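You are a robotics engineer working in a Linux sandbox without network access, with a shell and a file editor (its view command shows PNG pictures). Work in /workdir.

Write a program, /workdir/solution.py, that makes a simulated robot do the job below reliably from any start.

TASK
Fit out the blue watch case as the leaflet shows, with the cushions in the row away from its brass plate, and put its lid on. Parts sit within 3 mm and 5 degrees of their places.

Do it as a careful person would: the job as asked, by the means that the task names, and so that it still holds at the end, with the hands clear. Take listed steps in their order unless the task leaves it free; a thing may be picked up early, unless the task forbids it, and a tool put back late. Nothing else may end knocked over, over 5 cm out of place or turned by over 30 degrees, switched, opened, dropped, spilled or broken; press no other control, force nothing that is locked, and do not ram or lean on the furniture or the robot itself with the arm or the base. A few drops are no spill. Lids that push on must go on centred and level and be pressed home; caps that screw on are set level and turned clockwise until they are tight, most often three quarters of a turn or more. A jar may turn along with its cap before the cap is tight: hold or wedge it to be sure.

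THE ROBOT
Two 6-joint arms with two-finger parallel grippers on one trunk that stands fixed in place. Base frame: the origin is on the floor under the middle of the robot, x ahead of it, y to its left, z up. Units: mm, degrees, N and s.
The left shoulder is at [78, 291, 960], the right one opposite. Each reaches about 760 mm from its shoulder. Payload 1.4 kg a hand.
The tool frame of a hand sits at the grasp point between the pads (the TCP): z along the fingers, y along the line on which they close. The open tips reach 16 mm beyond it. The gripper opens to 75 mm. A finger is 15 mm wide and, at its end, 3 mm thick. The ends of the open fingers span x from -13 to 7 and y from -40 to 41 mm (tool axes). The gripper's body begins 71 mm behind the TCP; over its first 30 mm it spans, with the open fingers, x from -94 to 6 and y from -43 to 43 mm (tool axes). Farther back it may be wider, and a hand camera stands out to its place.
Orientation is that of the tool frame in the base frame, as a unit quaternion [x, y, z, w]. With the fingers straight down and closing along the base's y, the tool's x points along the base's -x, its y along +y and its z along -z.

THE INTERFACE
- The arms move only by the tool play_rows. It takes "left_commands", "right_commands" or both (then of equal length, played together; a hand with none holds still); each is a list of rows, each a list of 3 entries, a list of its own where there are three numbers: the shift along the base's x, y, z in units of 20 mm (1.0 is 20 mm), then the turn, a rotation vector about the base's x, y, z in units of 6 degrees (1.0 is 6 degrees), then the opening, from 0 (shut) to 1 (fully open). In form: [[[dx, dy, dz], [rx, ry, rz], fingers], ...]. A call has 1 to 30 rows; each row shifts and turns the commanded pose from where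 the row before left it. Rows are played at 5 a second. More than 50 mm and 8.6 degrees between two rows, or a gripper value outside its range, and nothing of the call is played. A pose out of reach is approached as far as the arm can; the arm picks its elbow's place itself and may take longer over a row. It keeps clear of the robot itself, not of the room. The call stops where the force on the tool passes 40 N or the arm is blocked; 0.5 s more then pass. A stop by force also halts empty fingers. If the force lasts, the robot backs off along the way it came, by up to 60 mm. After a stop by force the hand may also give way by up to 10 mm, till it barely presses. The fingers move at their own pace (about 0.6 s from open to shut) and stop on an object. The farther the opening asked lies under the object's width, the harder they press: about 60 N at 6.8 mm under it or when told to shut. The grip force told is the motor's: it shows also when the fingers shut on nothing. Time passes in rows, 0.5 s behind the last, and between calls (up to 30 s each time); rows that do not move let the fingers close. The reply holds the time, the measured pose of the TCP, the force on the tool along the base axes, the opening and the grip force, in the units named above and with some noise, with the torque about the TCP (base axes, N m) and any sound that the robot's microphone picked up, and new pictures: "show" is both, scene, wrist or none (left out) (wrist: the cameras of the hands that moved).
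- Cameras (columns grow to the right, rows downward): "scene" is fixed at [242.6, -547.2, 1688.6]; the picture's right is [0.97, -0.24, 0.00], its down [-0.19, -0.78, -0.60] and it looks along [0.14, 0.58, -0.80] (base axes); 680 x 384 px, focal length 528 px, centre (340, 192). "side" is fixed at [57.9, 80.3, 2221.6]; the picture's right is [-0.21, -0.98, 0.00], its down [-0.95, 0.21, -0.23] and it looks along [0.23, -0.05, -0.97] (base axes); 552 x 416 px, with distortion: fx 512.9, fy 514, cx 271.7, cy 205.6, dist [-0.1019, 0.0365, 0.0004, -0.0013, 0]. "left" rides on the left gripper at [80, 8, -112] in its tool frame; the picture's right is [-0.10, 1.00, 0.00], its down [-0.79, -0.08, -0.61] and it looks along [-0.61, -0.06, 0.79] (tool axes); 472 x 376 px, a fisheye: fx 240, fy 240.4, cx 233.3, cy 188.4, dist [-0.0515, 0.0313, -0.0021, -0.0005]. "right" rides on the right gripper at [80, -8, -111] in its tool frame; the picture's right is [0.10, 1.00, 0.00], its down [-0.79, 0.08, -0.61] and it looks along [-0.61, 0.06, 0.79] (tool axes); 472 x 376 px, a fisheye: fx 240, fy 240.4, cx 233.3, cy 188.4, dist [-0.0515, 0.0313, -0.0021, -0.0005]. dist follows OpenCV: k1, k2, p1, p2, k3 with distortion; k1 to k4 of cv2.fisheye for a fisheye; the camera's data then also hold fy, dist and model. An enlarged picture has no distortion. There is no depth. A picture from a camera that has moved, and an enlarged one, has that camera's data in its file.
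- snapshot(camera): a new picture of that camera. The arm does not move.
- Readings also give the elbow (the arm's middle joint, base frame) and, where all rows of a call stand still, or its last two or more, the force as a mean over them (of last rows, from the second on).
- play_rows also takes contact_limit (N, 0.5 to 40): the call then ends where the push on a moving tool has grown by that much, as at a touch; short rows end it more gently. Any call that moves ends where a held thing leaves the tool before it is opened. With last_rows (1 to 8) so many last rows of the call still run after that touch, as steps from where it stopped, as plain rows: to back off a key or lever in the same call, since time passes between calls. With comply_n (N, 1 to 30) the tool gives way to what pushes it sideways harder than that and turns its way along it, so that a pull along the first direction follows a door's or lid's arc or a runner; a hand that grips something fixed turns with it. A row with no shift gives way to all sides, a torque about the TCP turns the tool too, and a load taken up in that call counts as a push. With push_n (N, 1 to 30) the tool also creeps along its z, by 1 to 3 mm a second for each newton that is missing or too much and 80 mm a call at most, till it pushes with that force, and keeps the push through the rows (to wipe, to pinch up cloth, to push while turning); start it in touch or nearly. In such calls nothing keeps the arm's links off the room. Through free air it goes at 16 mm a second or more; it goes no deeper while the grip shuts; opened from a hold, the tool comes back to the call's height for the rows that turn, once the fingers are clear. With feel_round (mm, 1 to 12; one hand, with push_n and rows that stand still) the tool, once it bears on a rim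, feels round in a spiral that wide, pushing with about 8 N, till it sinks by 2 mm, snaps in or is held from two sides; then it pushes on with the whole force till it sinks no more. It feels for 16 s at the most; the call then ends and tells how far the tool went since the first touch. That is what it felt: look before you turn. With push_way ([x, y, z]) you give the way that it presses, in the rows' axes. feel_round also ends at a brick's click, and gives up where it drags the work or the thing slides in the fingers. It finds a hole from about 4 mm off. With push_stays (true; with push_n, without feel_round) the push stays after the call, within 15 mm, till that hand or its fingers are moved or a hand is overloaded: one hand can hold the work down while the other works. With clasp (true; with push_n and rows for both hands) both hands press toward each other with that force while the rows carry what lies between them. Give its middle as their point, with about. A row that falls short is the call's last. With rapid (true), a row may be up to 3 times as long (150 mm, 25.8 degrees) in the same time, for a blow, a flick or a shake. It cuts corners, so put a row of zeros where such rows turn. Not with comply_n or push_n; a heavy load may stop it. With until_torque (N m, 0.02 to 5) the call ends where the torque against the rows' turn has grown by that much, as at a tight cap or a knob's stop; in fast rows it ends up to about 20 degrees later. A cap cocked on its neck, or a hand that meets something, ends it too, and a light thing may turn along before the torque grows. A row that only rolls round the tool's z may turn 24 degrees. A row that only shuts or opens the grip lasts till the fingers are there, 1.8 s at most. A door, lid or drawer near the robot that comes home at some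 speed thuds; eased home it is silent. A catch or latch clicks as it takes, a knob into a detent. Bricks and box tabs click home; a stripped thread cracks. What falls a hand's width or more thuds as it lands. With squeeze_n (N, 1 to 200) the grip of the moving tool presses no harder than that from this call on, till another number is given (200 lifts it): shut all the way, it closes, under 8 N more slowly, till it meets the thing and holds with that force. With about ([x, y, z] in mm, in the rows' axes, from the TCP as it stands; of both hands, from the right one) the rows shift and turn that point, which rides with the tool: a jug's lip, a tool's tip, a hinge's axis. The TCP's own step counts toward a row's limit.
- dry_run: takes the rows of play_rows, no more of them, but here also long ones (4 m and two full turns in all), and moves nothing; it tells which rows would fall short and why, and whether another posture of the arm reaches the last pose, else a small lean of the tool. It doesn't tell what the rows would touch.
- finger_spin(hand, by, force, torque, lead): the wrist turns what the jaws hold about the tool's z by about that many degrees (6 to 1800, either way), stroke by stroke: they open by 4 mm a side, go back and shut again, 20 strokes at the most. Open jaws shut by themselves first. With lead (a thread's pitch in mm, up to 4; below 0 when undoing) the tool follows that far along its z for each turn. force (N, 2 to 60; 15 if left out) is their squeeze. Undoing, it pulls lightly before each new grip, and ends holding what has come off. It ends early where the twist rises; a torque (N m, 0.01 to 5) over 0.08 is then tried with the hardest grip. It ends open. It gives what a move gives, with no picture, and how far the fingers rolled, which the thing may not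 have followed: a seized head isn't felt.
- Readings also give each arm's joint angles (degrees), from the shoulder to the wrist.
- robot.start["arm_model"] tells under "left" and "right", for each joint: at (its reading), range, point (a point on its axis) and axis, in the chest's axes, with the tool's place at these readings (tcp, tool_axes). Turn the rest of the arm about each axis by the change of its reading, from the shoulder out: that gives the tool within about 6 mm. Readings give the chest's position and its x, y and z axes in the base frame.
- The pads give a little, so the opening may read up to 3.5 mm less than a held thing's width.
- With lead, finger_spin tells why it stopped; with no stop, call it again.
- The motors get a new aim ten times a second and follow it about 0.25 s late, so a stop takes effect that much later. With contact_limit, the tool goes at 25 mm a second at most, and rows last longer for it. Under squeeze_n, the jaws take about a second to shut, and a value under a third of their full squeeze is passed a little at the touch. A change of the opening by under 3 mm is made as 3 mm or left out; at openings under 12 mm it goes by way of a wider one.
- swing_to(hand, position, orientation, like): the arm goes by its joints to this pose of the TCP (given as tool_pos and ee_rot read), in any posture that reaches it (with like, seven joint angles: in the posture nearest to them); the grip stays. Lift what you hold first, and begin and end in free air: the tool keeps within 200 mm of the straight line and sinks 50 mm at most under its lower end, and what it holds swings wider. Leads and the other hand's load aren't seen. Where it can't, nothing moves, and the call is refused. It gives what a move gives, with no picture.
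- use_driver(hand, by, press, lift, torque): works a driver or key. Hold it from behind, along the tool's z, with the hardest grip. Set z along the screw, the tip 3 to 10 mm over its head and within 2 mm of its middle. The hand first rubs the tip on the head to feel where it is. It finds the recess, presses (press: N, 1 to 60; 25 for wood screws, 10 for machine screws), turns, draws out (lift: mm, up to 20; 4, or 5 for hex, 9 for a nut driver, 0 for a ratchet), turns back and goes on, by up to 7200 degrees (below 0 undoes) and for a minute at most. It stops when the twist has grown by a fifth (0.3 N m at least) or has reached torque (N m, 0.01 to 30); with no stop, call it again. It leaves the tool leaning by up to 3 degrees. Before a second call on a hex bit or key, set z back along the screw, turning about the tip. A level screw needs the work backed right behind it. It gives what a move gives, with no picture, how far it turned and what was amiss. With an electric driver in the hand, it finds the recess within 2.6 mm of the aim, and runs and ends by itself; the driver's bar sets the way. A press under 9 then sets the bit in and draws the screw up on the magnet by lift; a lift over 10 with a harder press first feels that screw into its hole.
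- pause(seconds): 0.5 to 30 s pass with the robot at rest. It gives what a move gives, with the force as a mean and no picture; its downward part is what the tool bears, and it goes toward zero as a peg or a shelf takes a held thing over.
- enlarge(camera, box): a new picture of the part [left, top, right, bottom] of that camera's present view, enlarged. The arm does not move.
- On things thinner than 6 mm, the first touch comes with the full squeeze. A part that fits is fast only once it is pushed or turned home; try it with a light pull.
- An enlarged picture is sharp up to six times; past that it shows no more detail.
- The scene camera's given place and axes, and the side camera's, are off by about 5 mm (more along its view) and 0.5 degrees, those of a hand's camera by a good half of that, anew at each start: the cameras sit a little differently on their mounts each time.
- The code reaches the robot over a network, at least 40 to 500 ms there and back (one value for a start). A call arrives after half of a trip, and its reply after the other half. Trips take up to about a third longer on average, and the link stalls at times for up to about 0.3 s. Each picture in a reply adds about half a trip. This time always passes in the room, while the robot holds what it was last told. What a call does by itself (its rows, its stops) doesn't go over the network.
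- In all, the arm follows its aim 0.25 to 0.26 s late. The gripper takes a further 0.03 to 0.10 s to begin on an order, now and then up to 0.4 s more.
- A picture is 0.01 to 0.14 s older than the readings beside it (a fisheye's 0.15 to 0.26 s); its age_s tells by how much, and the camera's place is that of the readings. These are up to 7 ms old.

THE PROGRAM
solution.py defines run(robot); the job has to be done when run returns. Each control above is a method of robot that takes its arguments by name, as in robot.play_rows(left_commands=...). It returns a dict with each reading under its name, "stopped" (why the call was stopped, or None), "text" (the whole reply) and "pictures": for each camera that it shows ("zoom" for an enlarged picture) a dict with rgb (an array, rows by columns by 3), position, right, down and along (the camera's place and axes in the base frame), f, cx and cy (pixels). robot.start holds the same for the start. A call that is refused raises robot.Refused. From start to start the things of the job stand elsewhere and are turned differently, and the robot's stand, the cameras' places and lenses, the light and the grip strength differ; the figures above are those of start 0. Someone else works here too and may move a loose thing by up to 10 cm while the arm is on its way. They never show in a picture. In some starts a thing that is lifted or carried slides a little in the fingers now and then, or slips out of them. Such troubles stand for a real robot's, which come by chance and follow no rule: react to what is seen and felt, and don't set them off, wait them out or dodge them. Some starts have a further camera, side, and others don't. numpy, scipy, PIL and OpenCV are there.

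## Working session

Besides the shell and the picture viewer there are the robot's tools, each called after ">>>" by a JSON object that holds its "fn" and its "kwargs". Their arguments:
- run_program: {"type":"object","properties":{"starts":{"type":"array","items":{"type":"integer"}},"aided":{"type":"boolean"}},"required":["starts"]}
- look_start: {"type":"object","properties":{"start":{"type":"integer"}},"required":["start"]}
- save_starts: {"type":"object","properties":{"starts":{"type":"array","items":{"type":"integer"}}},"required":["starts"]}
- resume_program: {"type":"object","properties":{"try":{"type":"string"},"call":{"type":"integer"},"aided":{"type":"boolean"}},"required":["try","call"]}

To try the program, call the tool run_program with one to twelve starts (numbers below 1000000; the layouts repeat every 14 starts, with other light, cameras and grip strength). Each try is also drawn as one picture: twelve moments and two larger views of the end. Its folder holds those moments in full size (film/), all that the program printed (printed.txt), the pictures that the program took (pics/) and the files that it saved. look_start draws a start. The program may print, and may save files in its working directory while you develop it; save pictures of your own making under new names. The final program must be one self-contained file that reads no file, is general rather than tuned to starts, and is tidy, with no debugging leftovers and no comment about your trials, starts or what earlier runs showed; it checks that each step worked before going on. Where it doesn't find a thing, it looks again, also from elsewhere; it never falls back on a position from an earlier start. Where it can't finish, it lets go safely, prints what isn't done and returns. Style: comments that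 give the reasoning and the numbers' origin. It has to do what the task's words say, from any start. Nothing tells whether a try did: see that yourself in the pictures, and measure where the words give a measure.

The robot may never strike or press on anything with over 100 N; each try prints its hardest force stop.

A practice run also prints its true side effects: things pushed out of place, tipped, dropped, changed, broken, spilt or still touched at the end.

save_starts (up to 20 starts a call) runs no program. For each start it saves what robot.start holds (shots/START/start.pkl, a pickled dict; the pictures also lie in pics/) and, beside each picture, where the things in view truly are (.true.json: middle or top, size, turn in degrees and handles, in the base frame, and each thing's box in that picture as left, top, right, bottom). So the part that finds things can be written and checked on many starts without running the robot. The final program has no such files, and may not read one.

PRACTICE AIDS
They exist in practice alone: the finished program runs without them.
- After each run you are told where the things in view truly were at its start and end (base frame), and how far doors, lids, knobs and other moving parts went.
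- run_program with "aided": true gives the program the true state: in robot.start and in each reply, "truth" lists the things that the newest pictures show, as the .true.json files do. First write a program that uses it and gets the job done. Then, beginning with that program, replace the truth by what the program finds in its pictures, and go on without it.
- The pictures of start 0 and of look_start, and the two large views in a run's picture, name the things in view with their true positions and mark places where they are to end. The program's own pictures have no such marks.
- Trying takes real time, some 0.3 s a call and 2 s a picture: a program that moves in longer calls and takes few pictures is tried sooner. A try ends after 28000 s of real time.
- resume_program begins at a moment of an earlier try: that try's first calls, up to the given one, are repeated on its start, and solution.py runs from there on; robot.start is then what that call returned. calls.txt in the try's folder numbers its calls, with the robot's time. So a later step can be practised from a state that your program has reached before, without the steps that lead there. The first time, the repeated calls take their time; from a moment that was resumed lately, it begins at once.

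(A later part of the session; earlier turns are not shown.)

```bash
cd /workdir; cat src/world.py src/find.py
```

```text
from vis import *
from kin import *
# ------------------------------------------------------------------------------------------------
# The world: one Kalman filter holds where every thing is and how each hand's readings err
# ------------------------------------------------------------------------------------------------


class Node:
    """Something with a pose on its parent. Its unknowns are a twist along the parent's axes."""

    def __init__(self, kind, local=None, parent=None, unknowns=6):
        self.kind, self.shape = kind, SHAPES.get(kind)
        self.local, self.parent = local, parent
        self.unknowns, self.slot = unknowns, slice(0, 0)
        self.sightings, self.last_seen = 0, None

    @property
    def T(self):
        return self.local if self.parent is None else self.parent.T @ self.local

    @property
    def fallen(self):
        """Loose, and not upright on the table."""
        return self.parent is None and (self.T[2, 2] < 0.995 or self.T[2, 3] > TABLE_Z + 3)

    def line(self):
        """Itself and everything that it rides on."""
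        return [self] + (self.parent.line() if self.parent else [])

    def basis(self):
        """The twist along the base's axes that each unknown causes."""
        return np.kron(np.eye(2), self.parent.T[:3, :3]) if self.parent else np.eye(6)

    def correct(self, change):
        self.local = nudged(self.local, change)


class Hand(Node):
    """Where a hand truly is: its reading plus an error that is learnt from its camera's pictures."""

    # Spreads of the error's parts, from the robot's description: a rest that changes from posture to
    # posture, the six joints' zeros, sag in four joints, the camera's mount, the arm's foot.
    REST = np.array([1.2] * 3 + [0.4] * 3)
    SPREADS = np.r_[REST, 0.5, 1, 1, 2, 2, 2, 1, 1, 2, 2, [3] * 3, [1] * 3, [3] * 3]

    def __init__(self, side, read, camera):
        super().__init__(side, read, unknowns=len(self.SPREADS))
        self.mount, self.error = inv(read) @ camera, np.zeros(self.unknowns)
        self.jaws = Node('jaws', np.eye(4), self)
        self.fingers = [Node(kind, np.eye(4), self.jaws, 0) for kind in ('finger -', 'finger +')]
        self.palm = Node('palm', np.eye(4), self.jaws, 0)
        self.set_reading(read)

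    def effects(self, read):
        """For readings: the twist of the tool that each unknown causes."""
        points, axes = (np.stack(np.broadcast_arrays(*each), -2) for each in posture(self.kind, read)[:2])
        joints = np.concatenate([np.cross(axes, read[..., None, :3, 3] - points) * np.pi / 180, axes], -1)
        load = dot(np.cross(apply(read, np.array([[-44, 0, -110]])) - points, -UP), axes) / 300     # the hand's weight
        mount = np.swapaxes(np.kron(np.eye(2), read[..., :3, :3]), -1, -2)
        shifts = np.broadcast_to(np.eye(6), mount.shape)
        parts = [shifts, joints, (joints * load[..., None])[..., 1:5, :], mount, shifts[..., :3, :]]
        return np.swapaxes(np.concatenate(parts, -2), -1, -2)

    def set_reading(self, read):
        self.read, self.effect = read, self.effects(read)
        self.correct(0)

    def set_gap(self, gap):
        self.gap = gap
        for finger, side in zip(self.fingers, both(1)):
            finger.local = pose([0, side * gap / 2, 0])

    def basis(self):
        return self.effect

    def correct(self, change):
        self.error = self.error + change
        self.local = nudged(self.read, self.effect @ self.error)

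    def reading_for(self, jaws, rounds=3):
        """What the arm has to read for its jaws to be at those poses."""
        read = wanted = jaws @ inv(self.jaws.local)
        for _ in range(rounds):
            read = nudged(wanted, -self.effects(read) @ self.error)
        return read

    def spare(self, jaws):
        """The reach that is left at those poses of the jaws. Only near cases are worked out exactly."""
        spare = posture(self.kind, jaws)[2]
        near = (spare > -20) & (spare < 60)
        if near.any():
            spare[near] = posture(self.kind, self.reading_for(jaws[near], 1))[2]
        return spare


class World:
    def __init__(self, hands, things):
        self.hands, self.things = hands, things
        self.nodes = hands + [hand.jaws for hand in hands] + things
        ends = np.cumsum([node.unknowns for node in self.nodes])
        for node, end in zip(self.nodes, ends):
            node.slot = slice(end - node.unknowns, end)
        self.cover = np.eye(ends[-1]) * 1e-4
        for hand in hands:
            self.loosen(hand, Hand.SPREADS)
            self.loosen(hand.jaws, [3] * 3 + [0.3] * 3)     # the camera sits this far off its given place
        self.rng = np.random.default_rng(0)

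    def known(self):
        return [thing for thing in self.things if all(node.local is not None for node in thing.line())]

    def family(self, node):
        """The node and the things that ride on it."""
        return [thing for thing in self.known() if node in thing.line()]

    def bodies(self, hand):
        return self.known() + hand.fingers + [hand.palm]

    def loosen(self, node, spreads):
        """Make a node less sure: by one spread for each unknown, or along each of some twists."""
        twists = np.diag(spreads) if np.ndim(spreads) == 1 else spreads
        self.cover[node.slot, node.slot] += twists.T @ twists

    def set(self, thing, T, parent, spreads):
        """Put a thing at a pose, on a new parent, and forget what was known of it."""
        thing.parent, thing.local = parent, T if parent is None else inv(parent.T) @ T
        self.cover[thing.slot] = self.cover[:, thing.slot] = 0
        self.loosen(thing, np.maximum(spreads, 0.01))

    @staticmethod
    def forget(thing):
        thing.last_seen, thing.parent, thing.local, thing.sightings = thing.T, None, None, 0

    def tie(self, thing, picture):
        """A thing that was placed by a picture shares that hand's error, sliding on the table along its ray."""
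        hand, at = picture.hand, thing.T[:3, 3]
        ray, effect = at - picture.camera[:3, 3], hand.basis()
        shift = effect[:3] + np.cross(effect[3:].T, at - hand.T[:3, 3]).T * np.pi / 180
        twist = np.vstack([shift - np.outer(ray / ray[2], shift[2]), np.outer(UP, effect[5])])
        link = np.eye(len(self.cover))
        link[thing.slot, hand.slot] = twist
        self.cover = link @ self.cover @ link.T

    def moved(self, hand, read):
        """A new reading. The rest of the hand's error is a new one after some 150 mm of travel."""
        way = twist_to(hand.read, read)
        kept = np.exp(-(norm(way[:3]) + 3 * norm(way[3:])) / 150)
        rest = slice(hand.slot.start, hand.slot.start + 6)
        self.cover[rest] *= kept
        self.cover[:, rest] *= kept
        self.cover[rest, rest] += np.diag((1 - kept ** 2) * Hand.REST ** 2)
        hand.error = hand.error * np.r_[[kept] * 6, np.ones(hand.unknowns - 6)]
        hand.set_reading(read)

    def save(self):
        return self.cover.copy(), [dict(vars(node)) for node in self.nodes]

    def restore(self, saved):
        self.cover = saved[0].copy()
        for node, state in zip(self.nodes, saved[1]):
            vars(node).update(state)

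    def jacobian(self, lines, bodies):
        """Pixels across each line for every unknown: what carries the body, less what carries the camera."""
        J = np.zeros((len(lines.X), len(self.cover)))
        for node in self.nodes:
            sign = np.array([node in body.line() for body in bodies])[lines.owner] - 1.0 * (node is lines.picture.hand)
            if sign.any():
                J[:, node.slot] = sign[:, None] * lines.jacobian(node.T) @ node.basis()
        return J

    def fit(self, picture, matched):
        """Bring the edges of these bodies onto the picture; the filter shares out the corrections."""
        bodies, root = self.bodies(picture.hand), np.linalg.cholesky(self.cover)
        total, information, narrowing = np.zeros(len(root)), np.eye(len(root)), 1.0
        for stage in range(4):
            lines = Lines(picture, bodies, matched)
            if len(lines.X) < 8:
                break
            J = self.jacobian(lines, bodies) @ root
            width = narrowing * np.percentile(norm(J), 80)
            if stage < 2 and width > 1.0:
                # Too unsure to take the nearest steps: search the six ways in which it is most unsure.
                lines.scan(min(3 * width, 50))
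                ways = np.linalg.svd(J, full_matrices=False)[2][:6].T * narrowing
                step = ways @ lines.search(J @ ways, self.rng)
                narrowing = 0.25
            else:
                lines.scan(4)
                step, information = self.refine(lines, bodies, J, -total)
                narrowing = 0.0
            total += step
            for node in self.nodes:
                if node.local is not None:
                    node.correct((root @ step)[node.slot])
            if narrowing == 0 and abs(J @ step).max() < 0.7:
                break
        self.cover = root @ np.linalg.solve(information, root.T)

    @staticmethod
    def refine(lines, bodies, J, prior):
        """Robust least squares. A body that mostly misses its steps is not there, and gets no say."""
        step = np.zeros(len(prior))
        trust = np.array([0.2 if body.unknowns == 0 else 1.0 for body in bodies])   # the fingers' shape is rough
        for spread in (2.0, 1.5, 1.2, 1.2):
            place, score = lines.nearest(J @ step, spread)
            weight = score * lines.clean / (1 + ((place - J @ step) / (0.5 * spread)) ** 2)
            held, offered = (np.bincount(lines.owner, w, len(bodies)) for w in (weight, lines.clean))
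            # Errors along one body's edges are alike, so more than 80 points tell no more.
            say = trust * np.clip(held / (offered + 1e-9) / 0.3, 0, 1) ** 2 / (1 + held / 80)
            weight *= say[lines.owner] / 0.5 ** 2       # a step is placed to half a pixel
            information = J.T @ (J * weight[:, None]) + np.eye(len(prior))
            step = np.linalg.solve(information, J.T @ (weight * place) + prior)
        return step, information

    def match(self, picture, matched):
        """The share of these bodies' visible edge points that lie on fitting steps, and their number."""
        lines = Lines(picture, self.bodies(picture.hand), matched)
        if len(lines.X) < 8:
            return 0.0, 0.0
        lines.scan(2)
        place, score = lines.nearest(np.zeros(len(lines.X)), 1.2)
        return np.average((score > 0.25) & (abs(place) < 1.2), weights=lines.clean), lines.clean.sum()
from world import *
# ------------------------------------------------------------------------------------------------
# Finding a thing whose place is unknown: colour proposes places, the edges decide
# ------------------------------------------------------------------------------------------------

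CELL = 3.0      # mm, of the plan view
PLAN = np.stack(np.meshgrid(np.arange(150, 960, CELL), np.arange(-560, 720, CELL), indexing='ij'), 2)
SYMMETRY = {'pad': 90, 'coffer': 90, 'holder': 360}     # the others look alike after half a turn
SMALL = ('cushion', 'roll', 'pad', 'coffer')
FOUND, SURE = 0.65, 0.8     # shares of fitting edges; a wrong pose mostly gives under 0.5


def on_plan(picture, image, height):
    """An image laid out on the level plane at that height above the table."""
    uv, inside = picture.pixels(np.dstack([PLAN, np.full(PLAN.shape[:2], TABLE_Z + height)]))
    return sample(image, uv), inside


class Colours:
    """A picture's colours, balanced on the cutting mat, and which of its pixels show the hand."""

    def __init__(self, picture):
        self.picture, hand = picture, picture.hand
        uv = np.stack(np.meshgrid(*map(np.arange, picture.size // 2)), 2) * 2.0
        owner = cast(picture.camera[:3, 3], picture.rays(uv.reshape(-1, 2)), hand.fingers + [hand.palm])[1]
        self.free = cv2.resize((owner < 0).reshape(uv.shape[:2]).astype(np.float32), tuple(picture.size))
        smooth = cv2.GaussianBlur(picture.rgb, (0, 0), 0.7)
        seen, inside = on_plan(picture, np.dstack([smooth, self.free]), 0)
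        table = seen[inside & (seen[..., 3] > 0.5) & (PLAN[..., 0] > 280) & (PLAN[..., 0] < 700), :3]
        mat = np.array(COLOURS['mat'], float)
        for _ in range(8):      # the commonest colour near the mat's
            weight = np.exp(-0.5 * norm((features(table) - features(mat)) / [0.25, 0.12, 0.06]) ** 2)
            mat = (weight @ table + mat) / (weight.sum() + 1)
        self.features = features(smooth * (COLOURS['mat'] / mat))
        ground = sum(np.exp(-0.5 * norm((self.features - features(COLOURS[paint])) / spread) ** 2)
                     for paint, spread in (('mat', [0.3, 0.06, 0.04]), ('wood', [0.3, 0.12, 0.08])))
        seen, inside = on_plan(picture, np.dstack([ground, self.free]), 0)
        self.ground = (inside & (seen > [0.4, 0.5]).all(2)).astype(np.float32)

    def likeness(self, paint, seen=None):
        """From 0 to 1: could the pixels show that paint, in shade or light, in glare or blurred with the mat?"""
        seen = self.features if seen is None else seen
        top = np.array(COLOURS[PAINTS[paint]], float)
        misses = [norm((seen - look) / np.r_[0.25, [0.07 + 0.2 * norm(look[1:])] * 2])
                  for look in features([0.46 * top, 0.7 * top, top, top + 50, 0.6 * top + 35])]
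        return np.exp(-0.5 * np.min(misses, 0) ** 2).astype(np.float32)

    def shown(self, family):
        """The share of these things that lies in the picture and is not behind the hand."""
        spread = np.array(corners(*[(0.1, 0.3, 0.5, 0.7, 0.9)] * 3))
        points = [apply(thing.T, thing.shape.low + spread * (thing.shape.high - thing.shape.low)) for thing in family]
        uv, inside = self.picture.pixels(np.array(points))
        return np.mean(sample(self.free, uv) * inside)

    def agreement(self, world, family):
        """How well the pixels that these things should cover have their colours."""
        picture, bodies = self.picture, world.bodies(self.picture.hand)
        uv = picture.pixels(np.vstack([apply(thing.T, thing.shape.points) for thing in family]))[0]
        uv = world.rng.uniform(*np.clip([uv.min(0), uv.max(0)], 0, picture.size - 1), (500, 2))
        _, owner, paint, _ = cast(picture.camera[:3, 3], picture.rays(uv), bodies)
        own = np.isin(owner, [bodies.index(thing) for thing in family])
        seen = sample(self.features, uv[None])[0]
        return sum(self.likeness(p, seen[own & (paint == p)]).sum() for p in set(paint[own])) / (own.sum() + 1)

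    def plate_side(self, world, case):
        """A vector toward the side of the case that shows the brass plate, or away from a side that is plain blue."""
        eye, found = self.picture.camera[:3, 3], np.zeros(3)
        for side in both(1):
            points = apply(case.T, corners((-14, 0, 14), (side * 67.5,), (13, 16, 19)))
            rays, outward = unit(points - eye), side * case.T[:3, 1]
            uv, inside = self.picture.pixels(points)
            shown = inside & (rays @ outward < -0.25)
            shown &= cast(eye, rays, world.bodies(self.picture.hand))[0] > norm(points - eye) - 2
            brass, blue = (self.likeness(PAINTS.index(paint), sample(self.features, uv[None])[0]) for paint in ('brass', 'blue'))
            found += outward * np.mean(shown * (brass - blue / 2))
        return found


def proposals(colours, family, turns):
    """Likely places (x, y, yaw) of a family that now stands at the origin, by its colours from above."""
    points = np.vstack([apply(thing.T, thing.shape.points) for thing in family])
    half = int(norm(points[:, :2]).max() / CELL) + 6
    grid = np.stack(np.meshgrid(*[np.arange(-3 * half - 1, 3 * half + 2) * CELL / 3] * 2, indexing='ij'), 2)
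    eye = UP * 20000
    spots = np.dstack([grid, np.full(grid.shape[:2], TABLE_Z + 20)]).reshape(-1, 3)
    paints = cast(eye, unit(spots - eye), family)[2].reshape(grid.shape[:2])
    window = maximum_filter(paints > 0, 29)
    contrast, filled = np.zeros((2, len(turns)) + PLAN.shape[:2], np.float32)

    def matched(plan, kernel, yaw):
        turned = cv2.warpAffine(kernel, cv2.getRotationMatrix2D((3 * half + 1,) * 2, yaw, 1), kernel.shape)
        coarse = cv2.resize(turned, (2 * half + 1,) * 2, interpolation=cv2.INTER_AREA) * 9
        return cv2.filter2D(plan, -1, coarse, borderType=cv2.BORDER_CONSTANT)

    for paint in np.unique(paints[paints > 0]):
        # A painted solid is seen with its sides, so it is looked for somewhat under its top.
        highest = max((apply(thing.T, solid.points)[:, 2] for thing in family for solid in thing.shape.solids
                       if solid.paint == paint), key=np.max)
        plan, inside = on_plan(colours.picture, np.dstack([colours.likeness(paint), colours.free]),
                               0.7 * highest.max() + 0.3 * highest.min() - TABLE_Z)
        plan = np.where(inside & (plan[..., 1] > 0.5), plan[..., 0], 0.2)     # what is hidden may be either
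        painted = paints == paint
        around = window & ~maximum_filter(painted, 9)
        for k, yaw in enumerate(turns):
            filled[k] += matched(plan, painted / np.count_nonzero(paints), yaw)
            if PAINTS[paint] != 'grey':     # which is too like the mat to stand out
                contrast[k] += matched(plan, painted / painted.sum() - around / around.sum(), yaw)
    score = contrast * filled ** 2
    best = score.max(0) * (cv2.blur(colours.ground, (2 * half + 15,) * 2) > 0.15)      # on the table only
    best *= norm(PLAN - colours.picture.camera[:2, 3]) < 480        # farther off, a cushion is under 20 pixels wide
    peaks = np.argwhere((best == maximum_filter(best, 11)) & (best > max(0.02, 0.15 * best.max())))
    return [(*PLAN[i, j], turns[score[:, i, j].argmax()]) for i, j in sorted(peaks, key=lambda at: -best[tuple(at)])]


def level(shift, turn):
    """Spreads for a thing that rests on something level."""
    return np.array([shift, shift, 0.1, 0.1, 0.1, turn])


def find(world, colours, thing):
    """Look for a thing all over the picture, and enter it if it is there."""
    picture, period = colours.picture, SYMMETRY.get(thing.kind, 180)
    before = world.save()
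    others = [other for other in world.known() if other.kind == thing.kind or thing.kind in SMALL and not other.parent]

    def vacant(place):
        """No other thing stands there."""
        places = [(apply(inv(other.T), np.r_[place[:2], TABLE_Z]), other.shape) for other in others]
        return all((abs(local[:2]) > np.maximum(shape.high[:2], 15)).any() for local, shape in places)

    # Of the turns that look alike, those nearest to the last one seen are tried: the case's two ends differ.
    first = 0 if thing.last_seen is None else yaw_of(thing.last_seen) - period / 2
    thing.local = pose(UP * TABLE_Z)
    family, small = world.family(thing), thing.kind in SMALL
    places = list(filter(vacant, proposals(colours, family, first + np.arange(0, period, 10))))
    best, state = FOUND, before
    for x, y, yaw in places[:8]:
        # The colours tell little about a small thing's turn, or which way round the holder stands.
        for turn in range(0, period, 45 if small else 180):
            world.restore(before)
            world.set(thing, pose([x, y, TABLE_Z], yaw=yaw + turn), None, level(5, 12) if small else level(7, 4))
            world.tie(thing, picture)
            if colours.shown(family) < 0.7:
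                continue
            world.fit(picture, family)
            share, count = world.match(picture, family)
            if (share > best and count > (15 if small else 50) and vacant(thing.T[:, 3])
                    and colours.agreement(world, family) > 0.35):
                best, state = share, world.save()
        if best > (FOUND if small else SURE):      # a big thing can half fit when it is laid across itself
            break
    world.restore(state)
    return state is not before
```

```bash
cd /workdir; cat src/fall.py src/arm.py src/fit.py
```

```text
from find import *
# ------------------------------------------------------------------------------------------------
# Finding a thing that has fallen. It may lie anyhow, on the table or on the other things, and
# one picture leaves open how; so several are searched together.
# ------------------------------------------------------------------------------------------------


def laid_down(shape, T):
    """The nearest pose in which a shape lies on the table with one of its six sides."""
    k = abs(T[2, :3]).argmax()
    axis = np.cross(T[:3, k] * np.sign(T[2, k]), UP)
    T = nudged(T, np.r_[0, 0, 0, unit(axis) * np.degrees(np.arcsin(norm(axis)))])
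    return raised(T, TABLE_Z - apply(T, shape.points)[:, 2].min())


def lies_flat(shape, T, within=2.5):
    return norm(twist_to(T, laid_down(shape, T))) < within


def leeway(shape, T, shift, turn):
    """Spreads for a loose thing: along the table if it lies flat on that, else in all ways."""
    return level(shift, turn) if lies_flat(shape, T) else np.repeat([shift, turn], 3)


def overturns(shape, axis=(1, 0, 0)):
    """No turn, and one, two and three quarter turns about a shape's middle."""
    return pose(np.tile(shape.centre, (4, 1)), rot(np.outer([0, 90, 180, 270], axis))) @ pose(-shape.centre)


class Clue:
    """What one picture says of a missing thing: where its colours show and nothing else explains them."""

    def __init__(self, world, colours, shape):
        self.picture = picture = colours.picture
        self.eye = picture.camera[:3, 3]
        rays = picture.rays(np.stack(np.meshgrid(*map(np.arange, picture.size)), 2).reshape(-1, 2))
        depth, _, paint, _ = cast(self.eye, rays, world.bodies(picture.hand))
        self.behind = (self.eye + rays * depth[:, None]).reshape(picture.rgb.shape)
        self.depth, paint = depth.reshape(colours.free.shape), paint.reshape(colours.free.shape)
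        explained = np.max([maximum_filter(paint == p, 5) * colours.likeness(p) for p in np.unique(paint)]
                           + [(paint == 0) * colours.likeness(PAINTS.index('wood'))], 0)
        self.gain = np.zeros((len(PAINTS),) + paint.shape, np.float32)
        for p in {solid.paint for solid in shape.solids}:
            like = colours.likeness(p)
            self.gain[p] = (like - np.maximum(explained, 0.6 - like)) * colours.free

    def cover(self, X, normals, paints):
        """For sets of surface points: about 1 where they hide as many such pixels as the thing does on average."""
        uv, inside = self.picture.pixels(X)
        u, v = np.moveaxis(np.rint(uv).astype(int) * inside[..., None], 2, 0)
        nearer = (self.eye[2] - TABLE_Z) / (self.eye[2] - X[..., 2])
        area = 4 * np.maximum(dot(normals, unit(self.eye - X)), 0) * nearer ** 2
        return np.mean(area * inside * (norm(X - self.eye) < self.depth[v, u] + 2) * self.gain[paints, v, u], 1)

    def spots(self, paint, near):
        """The points behind the plainest patches of that paint, each with its weight."""
        gain = np.maximum(self.gain[paint], 0) * np.exp(-0.5 * (norm(self.behind - near) / 200) ** 2)
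        gain = cv2.GaussianBlur(gain, (0, 0), 8)
        peaks = np.argwhere((gain == maximum_filter(gain, 41)) & (gain > 0.02))
        return [(gain[v, u], self.behind[v, u], self.eye) for v, u in peaks]


class Search:
    """Tries many poses. A good one rests on something, and agrees with the clues of all the pictures."""

    def __init__(self, world, shots, thing):
        self.world, self.thing, self.shots = world, thing, shots
        self.clues = [Clue(world, colours, thing.shape) for colours in shots]
        self.points, self.normals, self.paints = thing.shape.skin(250, world.rng)
        down = unit(np.dstack([PLAN, np.full(PLAN.shape[:2], -1e5)])).reshape(-1, 3)
        self.ground = (1e5 + cast(1e5 * UP, down, world.known())[0] * down[:, 2]).reshape(PLAN.shape[:2])

    def ground_under(self, X):
        cells = np.clip(np.rint((X[..., :2] - PLAN[0, 0]) / CELL).astype(int), 0, np.array(self.ground.shape) - 1)
        return self.ground[cells[..., 0], cells[..., 1]]

    def merit(self, poses):
        X, normals = apply(poses, self.points), self.normals @ np.swapaxes(poses[:, :3, :3], 1, 2)
        above = X[..., 2] - self.ground_under(X)
        floating, sunk = np.maximum(above.min(1) - 3, 0), np.clip(-above - 1, 0, 8).mean(1)
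        return np.mean([clue.cover(X, normals, self.paints) for clue in self.clues], 0) - floating / 50 - sunk / 5

    def spots(self):
        """The three likeliest places, each with the eye that it was seen from."""
        spots, kept = [s for clue in self.clues for s in clue.spots(self.paints[0], self.thing.last_seen[:3, 3])], []
        for _, spot, eye in sorted(spots, key=lambda each: -each[0]):
            if all(norm(spot - other) > 50 for other, _ in kept):
                kept.append((spot, eye))
        return kept[:3]

    def poses(self, spot, eye):
        """The best poses before a spot: many are drawn, and the best of them climb by ever smaller steps."""
        rng, shape = self.world.rng, self.thing.shape
        middles = spot + np.outer(rng.uniform(0, 70, 3000), unit(eye - spot))
        middles += rng.normal(0, norm(shape.high - shape.low) / 8, (3000, 3)) * [1, 1, 0]
        tilts = rng.normal(size=(3000, 3)) * [1, 1, 0] * rng.choice([10, 30, 90], (3000, 1))
        poses, from_middle = pose(middles, rot(tilts) @ rot(np.outer(rng.uniform(0, 360, 3000), UP))), pose(-shape.centre)
        poses = poses[np.argsort(-self.merit(poses @ from_middle))[:28]]
        for step in np.geomspace(1, 0.15, 12):
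            twists = rng.normal(size=(len(poses), 40, 6)) * rng.uniform(0, step, (len(poses), 40, 6))
            twists[:, 0] = 0
            trials = nudged(poses[:, None], twists * np.repeat([9, 35], 3))
            merits = self.merit(trials.reshape(-1, 4, 4) @ from_middle).reshape(trials.shape[:2])
            best = np.argsort(-merits.max(1))[:-2]
            poses = trials[best, merits[best].argmax(1)]
        return poses[self.merit(poses @ from_middle) > 0.1] @ from_middle

    def fitted(self, T):
        """That pose fitted to the edges, with the share of them that fit, if at least two pictures show it."""
        world, thing, before = self.world, self.thing, self.world.save()
        for spread in (3, 2, 1.5):
            # With only the table under it, a thing that is nearly flat lies flat.
            if lies_flat(thing.shape, T, 12) and np.mean(self.ground_under(apply(T, self.points)) > TABLE_Z + 2) < 0.1:
                T = laid_down(thing.shape, T)
            world.set(thing, T, None, leeway(thing.shape, T, spread, 2 * spread))
            pictures = [colours.picture for colours in self.shots if colours.shown([thing]) > 0.4]
            for picture in pictures:
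                world.fit(picture, [thing])
                world.loosen(thing, leeway(thing.shape, T, 0.5, 0.5))       # each picture's own error
            T = thing.T
        matches = np.array([world.match(picture, [thing]) for picture in pictures]).reshape(-1, 2)
        world.restore(before)
        return T, np.average(matches[:, 0], weights=matches[:, 1]) if (matches[:, 1] > 12).sum() > 1 else 0.0

    def worth(self, fit):
        """Edges count most, then colours. In doubt, a thing is upright, and flat on the table."""
        T, share = fit
        return share + self.merit(T[None])[0] / 2 + 0.03 * T[2, 2] + 0.08 * lies_flat(self.thing.shape, T)


def find_fallen(world, shots, thing):
    """Enter a lost thing at the pose that fits these pictures best, if any fits."""
    before, shape, starts = world.save(), thing.shape, []
    if thing.local is not None:
        starts.append(thing.T)
        world.forget(thing)
    search = Search(world, shots, thing)
    starts += [T @ turn for spot in search.spots() for T in search.poses(*spot) for turn in overturns(shape)[::2]]
    fits = [search.fitted(T) for T in starts]
    fits += [search.fitted(laid_down(shape, T)) for T, share in fits if share > FOUND and not lies_flat(shape, T)]
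    T, share = max(fits, key=search.worth, default=(None, 0))
    dbg('search', thing.kind, len(shots), len(fits), share, *(() if T is None else (apply(T, shape.centre), T[2, :3] * 10)))
    world.restore(before)
    if share > (FOUND + SURE) / 2:
        if thing.kind == 'cushion':     # it looks alike on four of its sides
            T = max(T @ overturns(shape, [0, 1, 0]), key=lambda T: T[2, 2])
        world.set(thing, T, None, leeway(shape, T, 2, 4))
        thing.sightings = 1
from plan import *
# ------------------------------------------------------------------------------------------------
# Moving one arm. Goals are true poses of the jaws; the rows are differences of readings.
# ------------------------------------------------------------------------------------------------

FAST, SLOW, CREEP = 35.0, 8.0, 2.5      # mm a row; a degree counts like 5 mm
SAFE_Z = TABLE_Z + 75                   # 20 mm above the highest thing, the lid's strap
TRAIL = np.array([0.13, 0.42, 0.22, 0.25, 0.2, 0.14])   # degrees by which friction holds each joint back


class Trouble(Exception):
    """A step didn't go as planned. The job then takes stock and plans anew."""


def reading(reply, side):
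    return pose(reply[side + '_tool_pos'], Rotation.from_quat(reply[side + '_ee_rot']).as_matrix())


def over(jaws, height):
    """The jaws' pose drawn back upward, square to the line on which they close."""
    return pose(height * unit(UP - jaws[:3, 1] * jaws[2, 1])) @ jaws


def spaced(poses, pace):
    """Poses for the rows along a path. They start and end gently, or the soft arm would swing."""
    twists = np.array([twist_to(a, b) for a, b in zip(poses, poses[1:])])
    efforts = np.maximum(norm(twists[:, :3]), 5 * norm(twists[:, 3:])) / pace + 1e-9
    ends = np.cumsum(efforts)
    rows = np.arange(1.0, np.ceil(ends[-1] + min(2, ends[-1])) + 1)
    speeds = np.minimum(np.minimum(rows, rows[::-1]), 3)
    marks = np.cumsum(speeds) / speeds.sum() * ends[-1]
    which = np.minimum(np.searchsorted(ends, marks), len(ends) - 1)
    return nudged(poses[which], twists[which] * (1 - (ends[which] - marks) / efforts[which])[:, None])


class Arm:
    def __init__(self, robot, world, hand):
        self.robot, self.world, self.hand, self.side = robot, world, hand, hand.kind
        self.opening = 75.0
        self.aim = hand.read        # what the arm would read if nothing held it back
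        self.trail = np.zeros(6)
        self.felt = np.zeros(3)     # the upward force on the tool, and the torques about x and y

    @property
    def load(self):
        return next((thing for thing in self.world.known() if thing.parent is self.hand), None)

    def jaws_for(self, T):
        """Where the jaws are when their load is at T."""
        return T @ inv(self.load.local) @ self.hand.jaws.local

    def take_in(self, reply):
        self.world.moved(self.hand, reading(reply, self.side))
        self.hand.set_gap(reply[self.side + '_finger_gap'])
        force = reply.get(self.side + '_mean force', reply[self.side + '_ft_force'])
        self.felt = np.r_[force[2], reply[self.side + '_torque'][:2]]

    def play(self, steps, **options):
        rows = [[(step[:3] / 20).tolist(), (step[3:] / 6).tolist(), self.opening / 75] for step in steps]
        for first in range(0, len(rows), 30):
            reply = self.robot.play_rows(**{self.side + '_commands': rows[first:first + 30]}, **options)
            self.take_in(reply)
            if reply['stopped']:
                self.aim = self.hand.read
                raise Trouble(reply['stopped'])

    def follow(self, jaws, pace):
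        """Go through these poses. The rows start from the reading, which mends the last move's error."""
        path = np.concatenate([[self.hand.read], self.hand.reading_for(np.array(jaws))])
        aims = np.concatenate([path[:1], spaced(path, pace)])
        steps = [twist_to(a, b) for a, b in zip(aims, aims[1:])] + [np.zeros(6)]
        # A joint that turns round stands still till its friction is taken up, so that much is added.
        steps[0] = steps[0] + self.turn_joints(5 * twist_to(*path[-2:]), path[-1])
        self.aim = path[-1]
        self.play(steps)

    def turn_joints(self, twist, read):
        """Keep track of how the joints trail. Gives the part of the twist that is lost in that."""
        joints, before = self.hand.effects(read)[:, 6:12], self.trail
        self.trail = np.clip(before + np.linalg.lstsq(joints, twist, rcond=None)[0], -TRAIL, TRAIL)
        return joints @ (self.trail - before)

    def inch(self, jaws):
        """A step of a few mm. Half of the last one's error is mended; the rest is mostly chance."""
        start = nudged(self.aim, 0.55 * twist_to(self.aim, self.hand.read))
        step = twist_to(start, self.hand.reading_for(jaws))
        step[2] = min(step[2], 0)       # a step up would overshoot, and lift the part out again
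        self.aim = nudged(start, step)
        self.turn_joints(step, self.aim)
        rows = int(np.ceil(max(norm(step[:3]), 2 * norm(step[3:]), 2) / 1.5))
        self.play([step / rows] * rows + [np.zeros(6)] * 3)     # still rows give a mean of the force

    def resistance(self, free):
        """How hard something bears from below (N). A push on a long part's end shows best as torque."""
        grown = self.felt - free
        return grown[0] + 8 * norm(grown[1:])

    def sway(self, twist):
        """Out by that twist, as far to the other side, and back."""
        self.play(np.outer([1] * 4 + [-1] * 8 + [1] * 4 + [0] * 3, twist / 4))

    def go(self, jaws, pace=SLOW):
        self.follow([jaws], pace)

    def rise(self, height, pace=SLOW):
        self.go(raised(self.hand.jaws.T, height), pace)

    def set_fingers(self, opening, squeeze=None):
        self.opening = min(opening, 75.0)
        self.play(np.zeros((2, 6)), **({'squeeze_n': squeeze} if squeeze else {}))

    def settle(self):
        """Wait till the arm has stopped swinging; a picture is older than the readings beside it."""
        for _ in range(8):
            before, gap = self.hand.read, self.hand.gap
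            self.take_in(self.robot.pause(seconds=0.5))
            if norm(twist_to(before, self.hand.read)[:3]) < 0.35 and abs(self.hand.gap - gap) < 1:
                break

    def picture(self):
        self.settle()
        data = self.robot.snapshot(camera=self.side)['pictures'][self.side]
        self.world.moved(self.hand, camera_pose(data) @ inv(self.hand.mount))
        return Picture(data, self.hand)

    def travel(self, goal, leaflet):
        """Up, across and down. The wrist's three joints each turn evenly, so none passes its end."""
        hand, pivot = self.hand, PIVOT[self.side]
        ends, share = np.array([hand.jaws.T, goal]), np.linspace(0, 1, 21)[:, None]
        wrists = apply(ends, WRIST)
        wrist = wrists[0] + share * (wrists[1] - wrists[0])
        out = unit((wrist - pivot) * [1, 1, 0])
        down = np.array([hand_axes(np.degrees(np.arctan2(y, x)), 0) for x, y, _ in out])
        angles = Rotation.from_matrix(np.swapaxes(down[[0, -1]], 1, 2) @ ends[:, :3, :3]).as_euler('YXZ')
        axes = down @ Rotation.from_euler('YXZ', angles[0] + share * (angles[1] - angles[0])).as_matrix()
        path = pose(wrist - axes @ WRIST, axes)
        points = hand_points(self.opening)
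        if self.load:
            points = np.vstack([points, apply(inv(hand.jaws.T) @ self.load.T, self.load.shape.points)])
        path[:, 2, 3] += np.maximum(SAFE_Z - apply(path, points)[..., 2].min(1), 0)
        for _ in range(20):     # draw the path in where it is out of reach or near the leaflet
            tight = (hand.spare(path) < 8) & (norm(apply(path, WRIST) - pivot) > 450)
            tight |= clearance(apply(path, points), [leaflet] if leaflet else []) < 10
            path[:, :3, 3] -= 6 * out * np.minimum(np.convolve(tight, [0.5, 1, 0.5], 'same'), 1)[:, None]
        self.follow([*path, goal], FAST)
        if norm(twist_to(hand.jaws.T, goal)[:3]) > 30:
            raise Trouble(f'the {self.side} arm fell short of its goal')
from arm import *
# ------------------------------------------------------------------------------------------------
# Fitting a held part into its seat
# ------------------------------------------------------------------------------------------------

TOUCH = 2.3         # N; five times the noise, and less than it takes to pivot the long divider in the jaws
SWAY = 7.5          # mm; the soft wrist gives by about 5 before a part that rests on a rim begins to slide
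AIMS = (0, 0, 1.3, -1.3, 0)     # mm beside a slot, for each attempt with one grip; its mouth catches within 1.5


class Fitting:
    """A part has half a millimetre of play, and the arm strays by as much. So the part comes down
    tilted and a little off to one side, till its low corner is between the walls. It slides over
    till that corner bears on them, and only then comes level. Each step is short and ends by feeling
    for resistance. A divider that has landed beside its slot is swayed across it; any part that
    still doesn't go on is lifted and aimed anew.

    A stage is the low corner's height, how far the part has slid toward it, and the share of the tilt.
    """

    def __init__(self, case, arm, goal, look):
        self.case, self.arm, self.thing, self.goal, self.look = case, arm, arm.load, goal, look
        kind = self.thing.kind
        self.slotted = 'divider' in kind
        # The low side; how much lower it is along x and y; the low corner's depth; the slide's start and end.
        if self.slotted:    # the end near the camera goes first
            low = goal[:2, 0].round() * np.sign(self.thing.T[:3, 0] @ arm.hand.T[:3, 0])
            dips, self.depth, self.before, self.after = 18 * low, 23, 0, 2.5
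        elif kind == 'lid':     # it goes round the liner, so the slide is reversed; this tilt spares the reach
            low = np.sign(apply(inv(case.T), PIVOT[arm.side]))[:2]
            dips, self.depth, self.before, self.after = (9, 7) * low, 30, 3.5, -4
        else:       # a cushion's round edges guide it in as it is; the outer rolls slide up to their walls
            dips, self.depth, self.before, self.after = np.array(DIPS.get(kind, (0, 0))), 27.5, -3, 2.5
            low = np.sign(dips + [goal[0, 3] - CELLS[0] if kind == 'roll' else 0, 0])
        self.low, self.across = np.r_[low, 0], np.cross(UP, np.r_[low, 0])
        self.foot = np.array(corners(*zip(self.thing.shape.low[:2], self.thing.shape.high[:2]), (0,)))
        size = np.ptp(apply(goal, self.foot), axis=0)[:2]
        self.tilt = np.degrees(np.cross(UP, np.r_[dips / size, 0]))
        self.corner, self.length = np.r_[low * size / 2, 0], size.max()
        self.offset = np.zeros(2)       # mm across a divider: of all of it, and of its high end alone
        self.free = arm.felt

    def target(self, height, slid, tilted, sway=(0, 0)):
        aside, swung = self.offset + sway
        turn = UP * swung / self.length
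        shift = self.low * slid + self.across * aside - np.cross(turn, self.corner)
        T = nudged(self.goal, np.r_[shift, self.tilt * tilted + np.degrees(turn)])
        return raised(T, height - apply(T, self.foot)[:, 2].min())

    def jaws(self, *stage):
        return self.arm.jaws_for(self.case.T @ self.target(*stage))

    def in_case(self, points):
        return apply(inv(self.case.T) @ self.thing.T, points)

    def heights(self):
        return self.in_case(self.foot)[:, 2]

    def pass_through(self, start, end, limit=TOUCH, sway=(SWAY, 0)):
        """Step from one stage to another. False as soon as something is in the way, and stays there."""
        way = norm(apply(self.target(*end), self.foot) - apply(self.target(*start), self.foot)).max()
        for stage in np.linspace(start, end, int(np.ceil(way / 3.2)) + 1)[1:]:
            self.arm.inch(self.jaws(*stage))
            dbg_step(self, stage)
            if self.arm.resistance(self.free) > limit and self.slotted and self.heights().max() > self.goal[2, 3] + 5:
                self.arm.sway(twist_to(self.jaws(*stage), self.jaws(*stage, sway)))
                dbg_step(self, stage, 'sway')
            if self.arm.resistance(self.free) > limit:
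                return False
        return True

    def dip(self):
        """Bring the low corner between the walls. False if it has landed on them."""
        # A divider overlaps the liner by only 2.8 mm, and a sinking arm drifts outward. So its end
        # is aimed farther over the liner, or it could come down inside it and beside the slot.
        outward = unit((self.thing.T[:3, 3] - PIVOT[self.arm.side]) * [1, 1, 0])
        over = self.before + self.slotted * (0.7 - self.case.T[:3, :3] @ self.low @ outward)
        hover, mouth, down = (RIM + 12, over, 1), (RIM - 3, over, 1), (self.depth, self.before, 1)
        self.arm.go(self.jaws(*hover))
        self.look()
        self.free = self.arm.felt
        passed = self.pass_through(hover, mouth) and self.pass_through(mouth, down)
        inside = self.heights().min() < (RIM + SHELL) / 2
        if inside and not passed and self.slotted:      # it stands on the shell, and is drawn off that
            self.pass_through(down, (self.depth, self.before - 3, 1), np.inf)
        dbg('  dip', passed, self.heights().min(), self.offset, over)
        return passed or inside

    def level(self, drop):
        """Slide the low corner home and bring the others down beside it. Gives the last stage, if they are in."""
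        home = (self.depth, self.after, 1)
        self.pass_through((self.depth, self.before, 1), home, np.inf)
        self.look(pushed=True)
        if self.slotted:    # the low end is in its slot, so any offset that it seems to have is the picture's
            self.offset[0] = (self.in_case(self.goal[:3, :3].T @ self.corner) - self.goal[:3, 3]) @ self.across
        self.arm.inch(self.jaws(*home))
        # A part is in once its high corner is well below what that could land on: for a divider
        # the shell, for the lid the liner, for the others a divider, whose top is at 33.7.
        if self.slotted:
            inside, last = SHELL - 4, (SHELL - 12, self.after, 0.35)
        elif self.thing.kind == 'lid':
            inside, last = (RIM + SHELL) / 2, (SHELL - 0.5, self.after, 0)
        else:
            inside, last = 31, (max(self.depth, FLOOR + min(drop(), DROP)), self.after, 0)
        passed = self.pass_through(home, last, TOUCH if self.slotted else 2.5 * TOUCH, (0, SWAY))
        passed &= self.arm.resistance(self.free) < TOUCH
        dbg('  level', passed, self.heights().max(), self.offset, self.after)
        return last if passed or self.heights().max() < inside else None

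    def sink(self, stage, drop):
        """Go down till the part stands, or till it is that far above its seat. False if it sticks."""
        bottom = self.goal[2, 3] + (drop or -5)
        self.pass_through(stage, (min(bottom, stage[0]), self.after / 3, 0), (3 if self.slotted else 2) * TOUCH)
        dbg('  sink', drop, self.arm.resistance(self.free), twist_to(self.goal, inv(self.case.T) @ self.thing.T))
        return self.heights().mean() < self.goal[2, 3] + drop + 5

    def enter(self, attempt, drop):
        """True once the part is in; if not, it is lifted clear again. drop() tells how high the fingers must stay."""
        self.offset = np.array([AIMS[attempt], -AIMS[attempt - 1]], float) * self.slotted
        stage = self.dip() and self.level(drop)
        if stage and self.sink(stage, min(drop(), DROP + 1)):
            return True
        self.arm.rise(RIM + 16 - self.heights().min())
        return False
```

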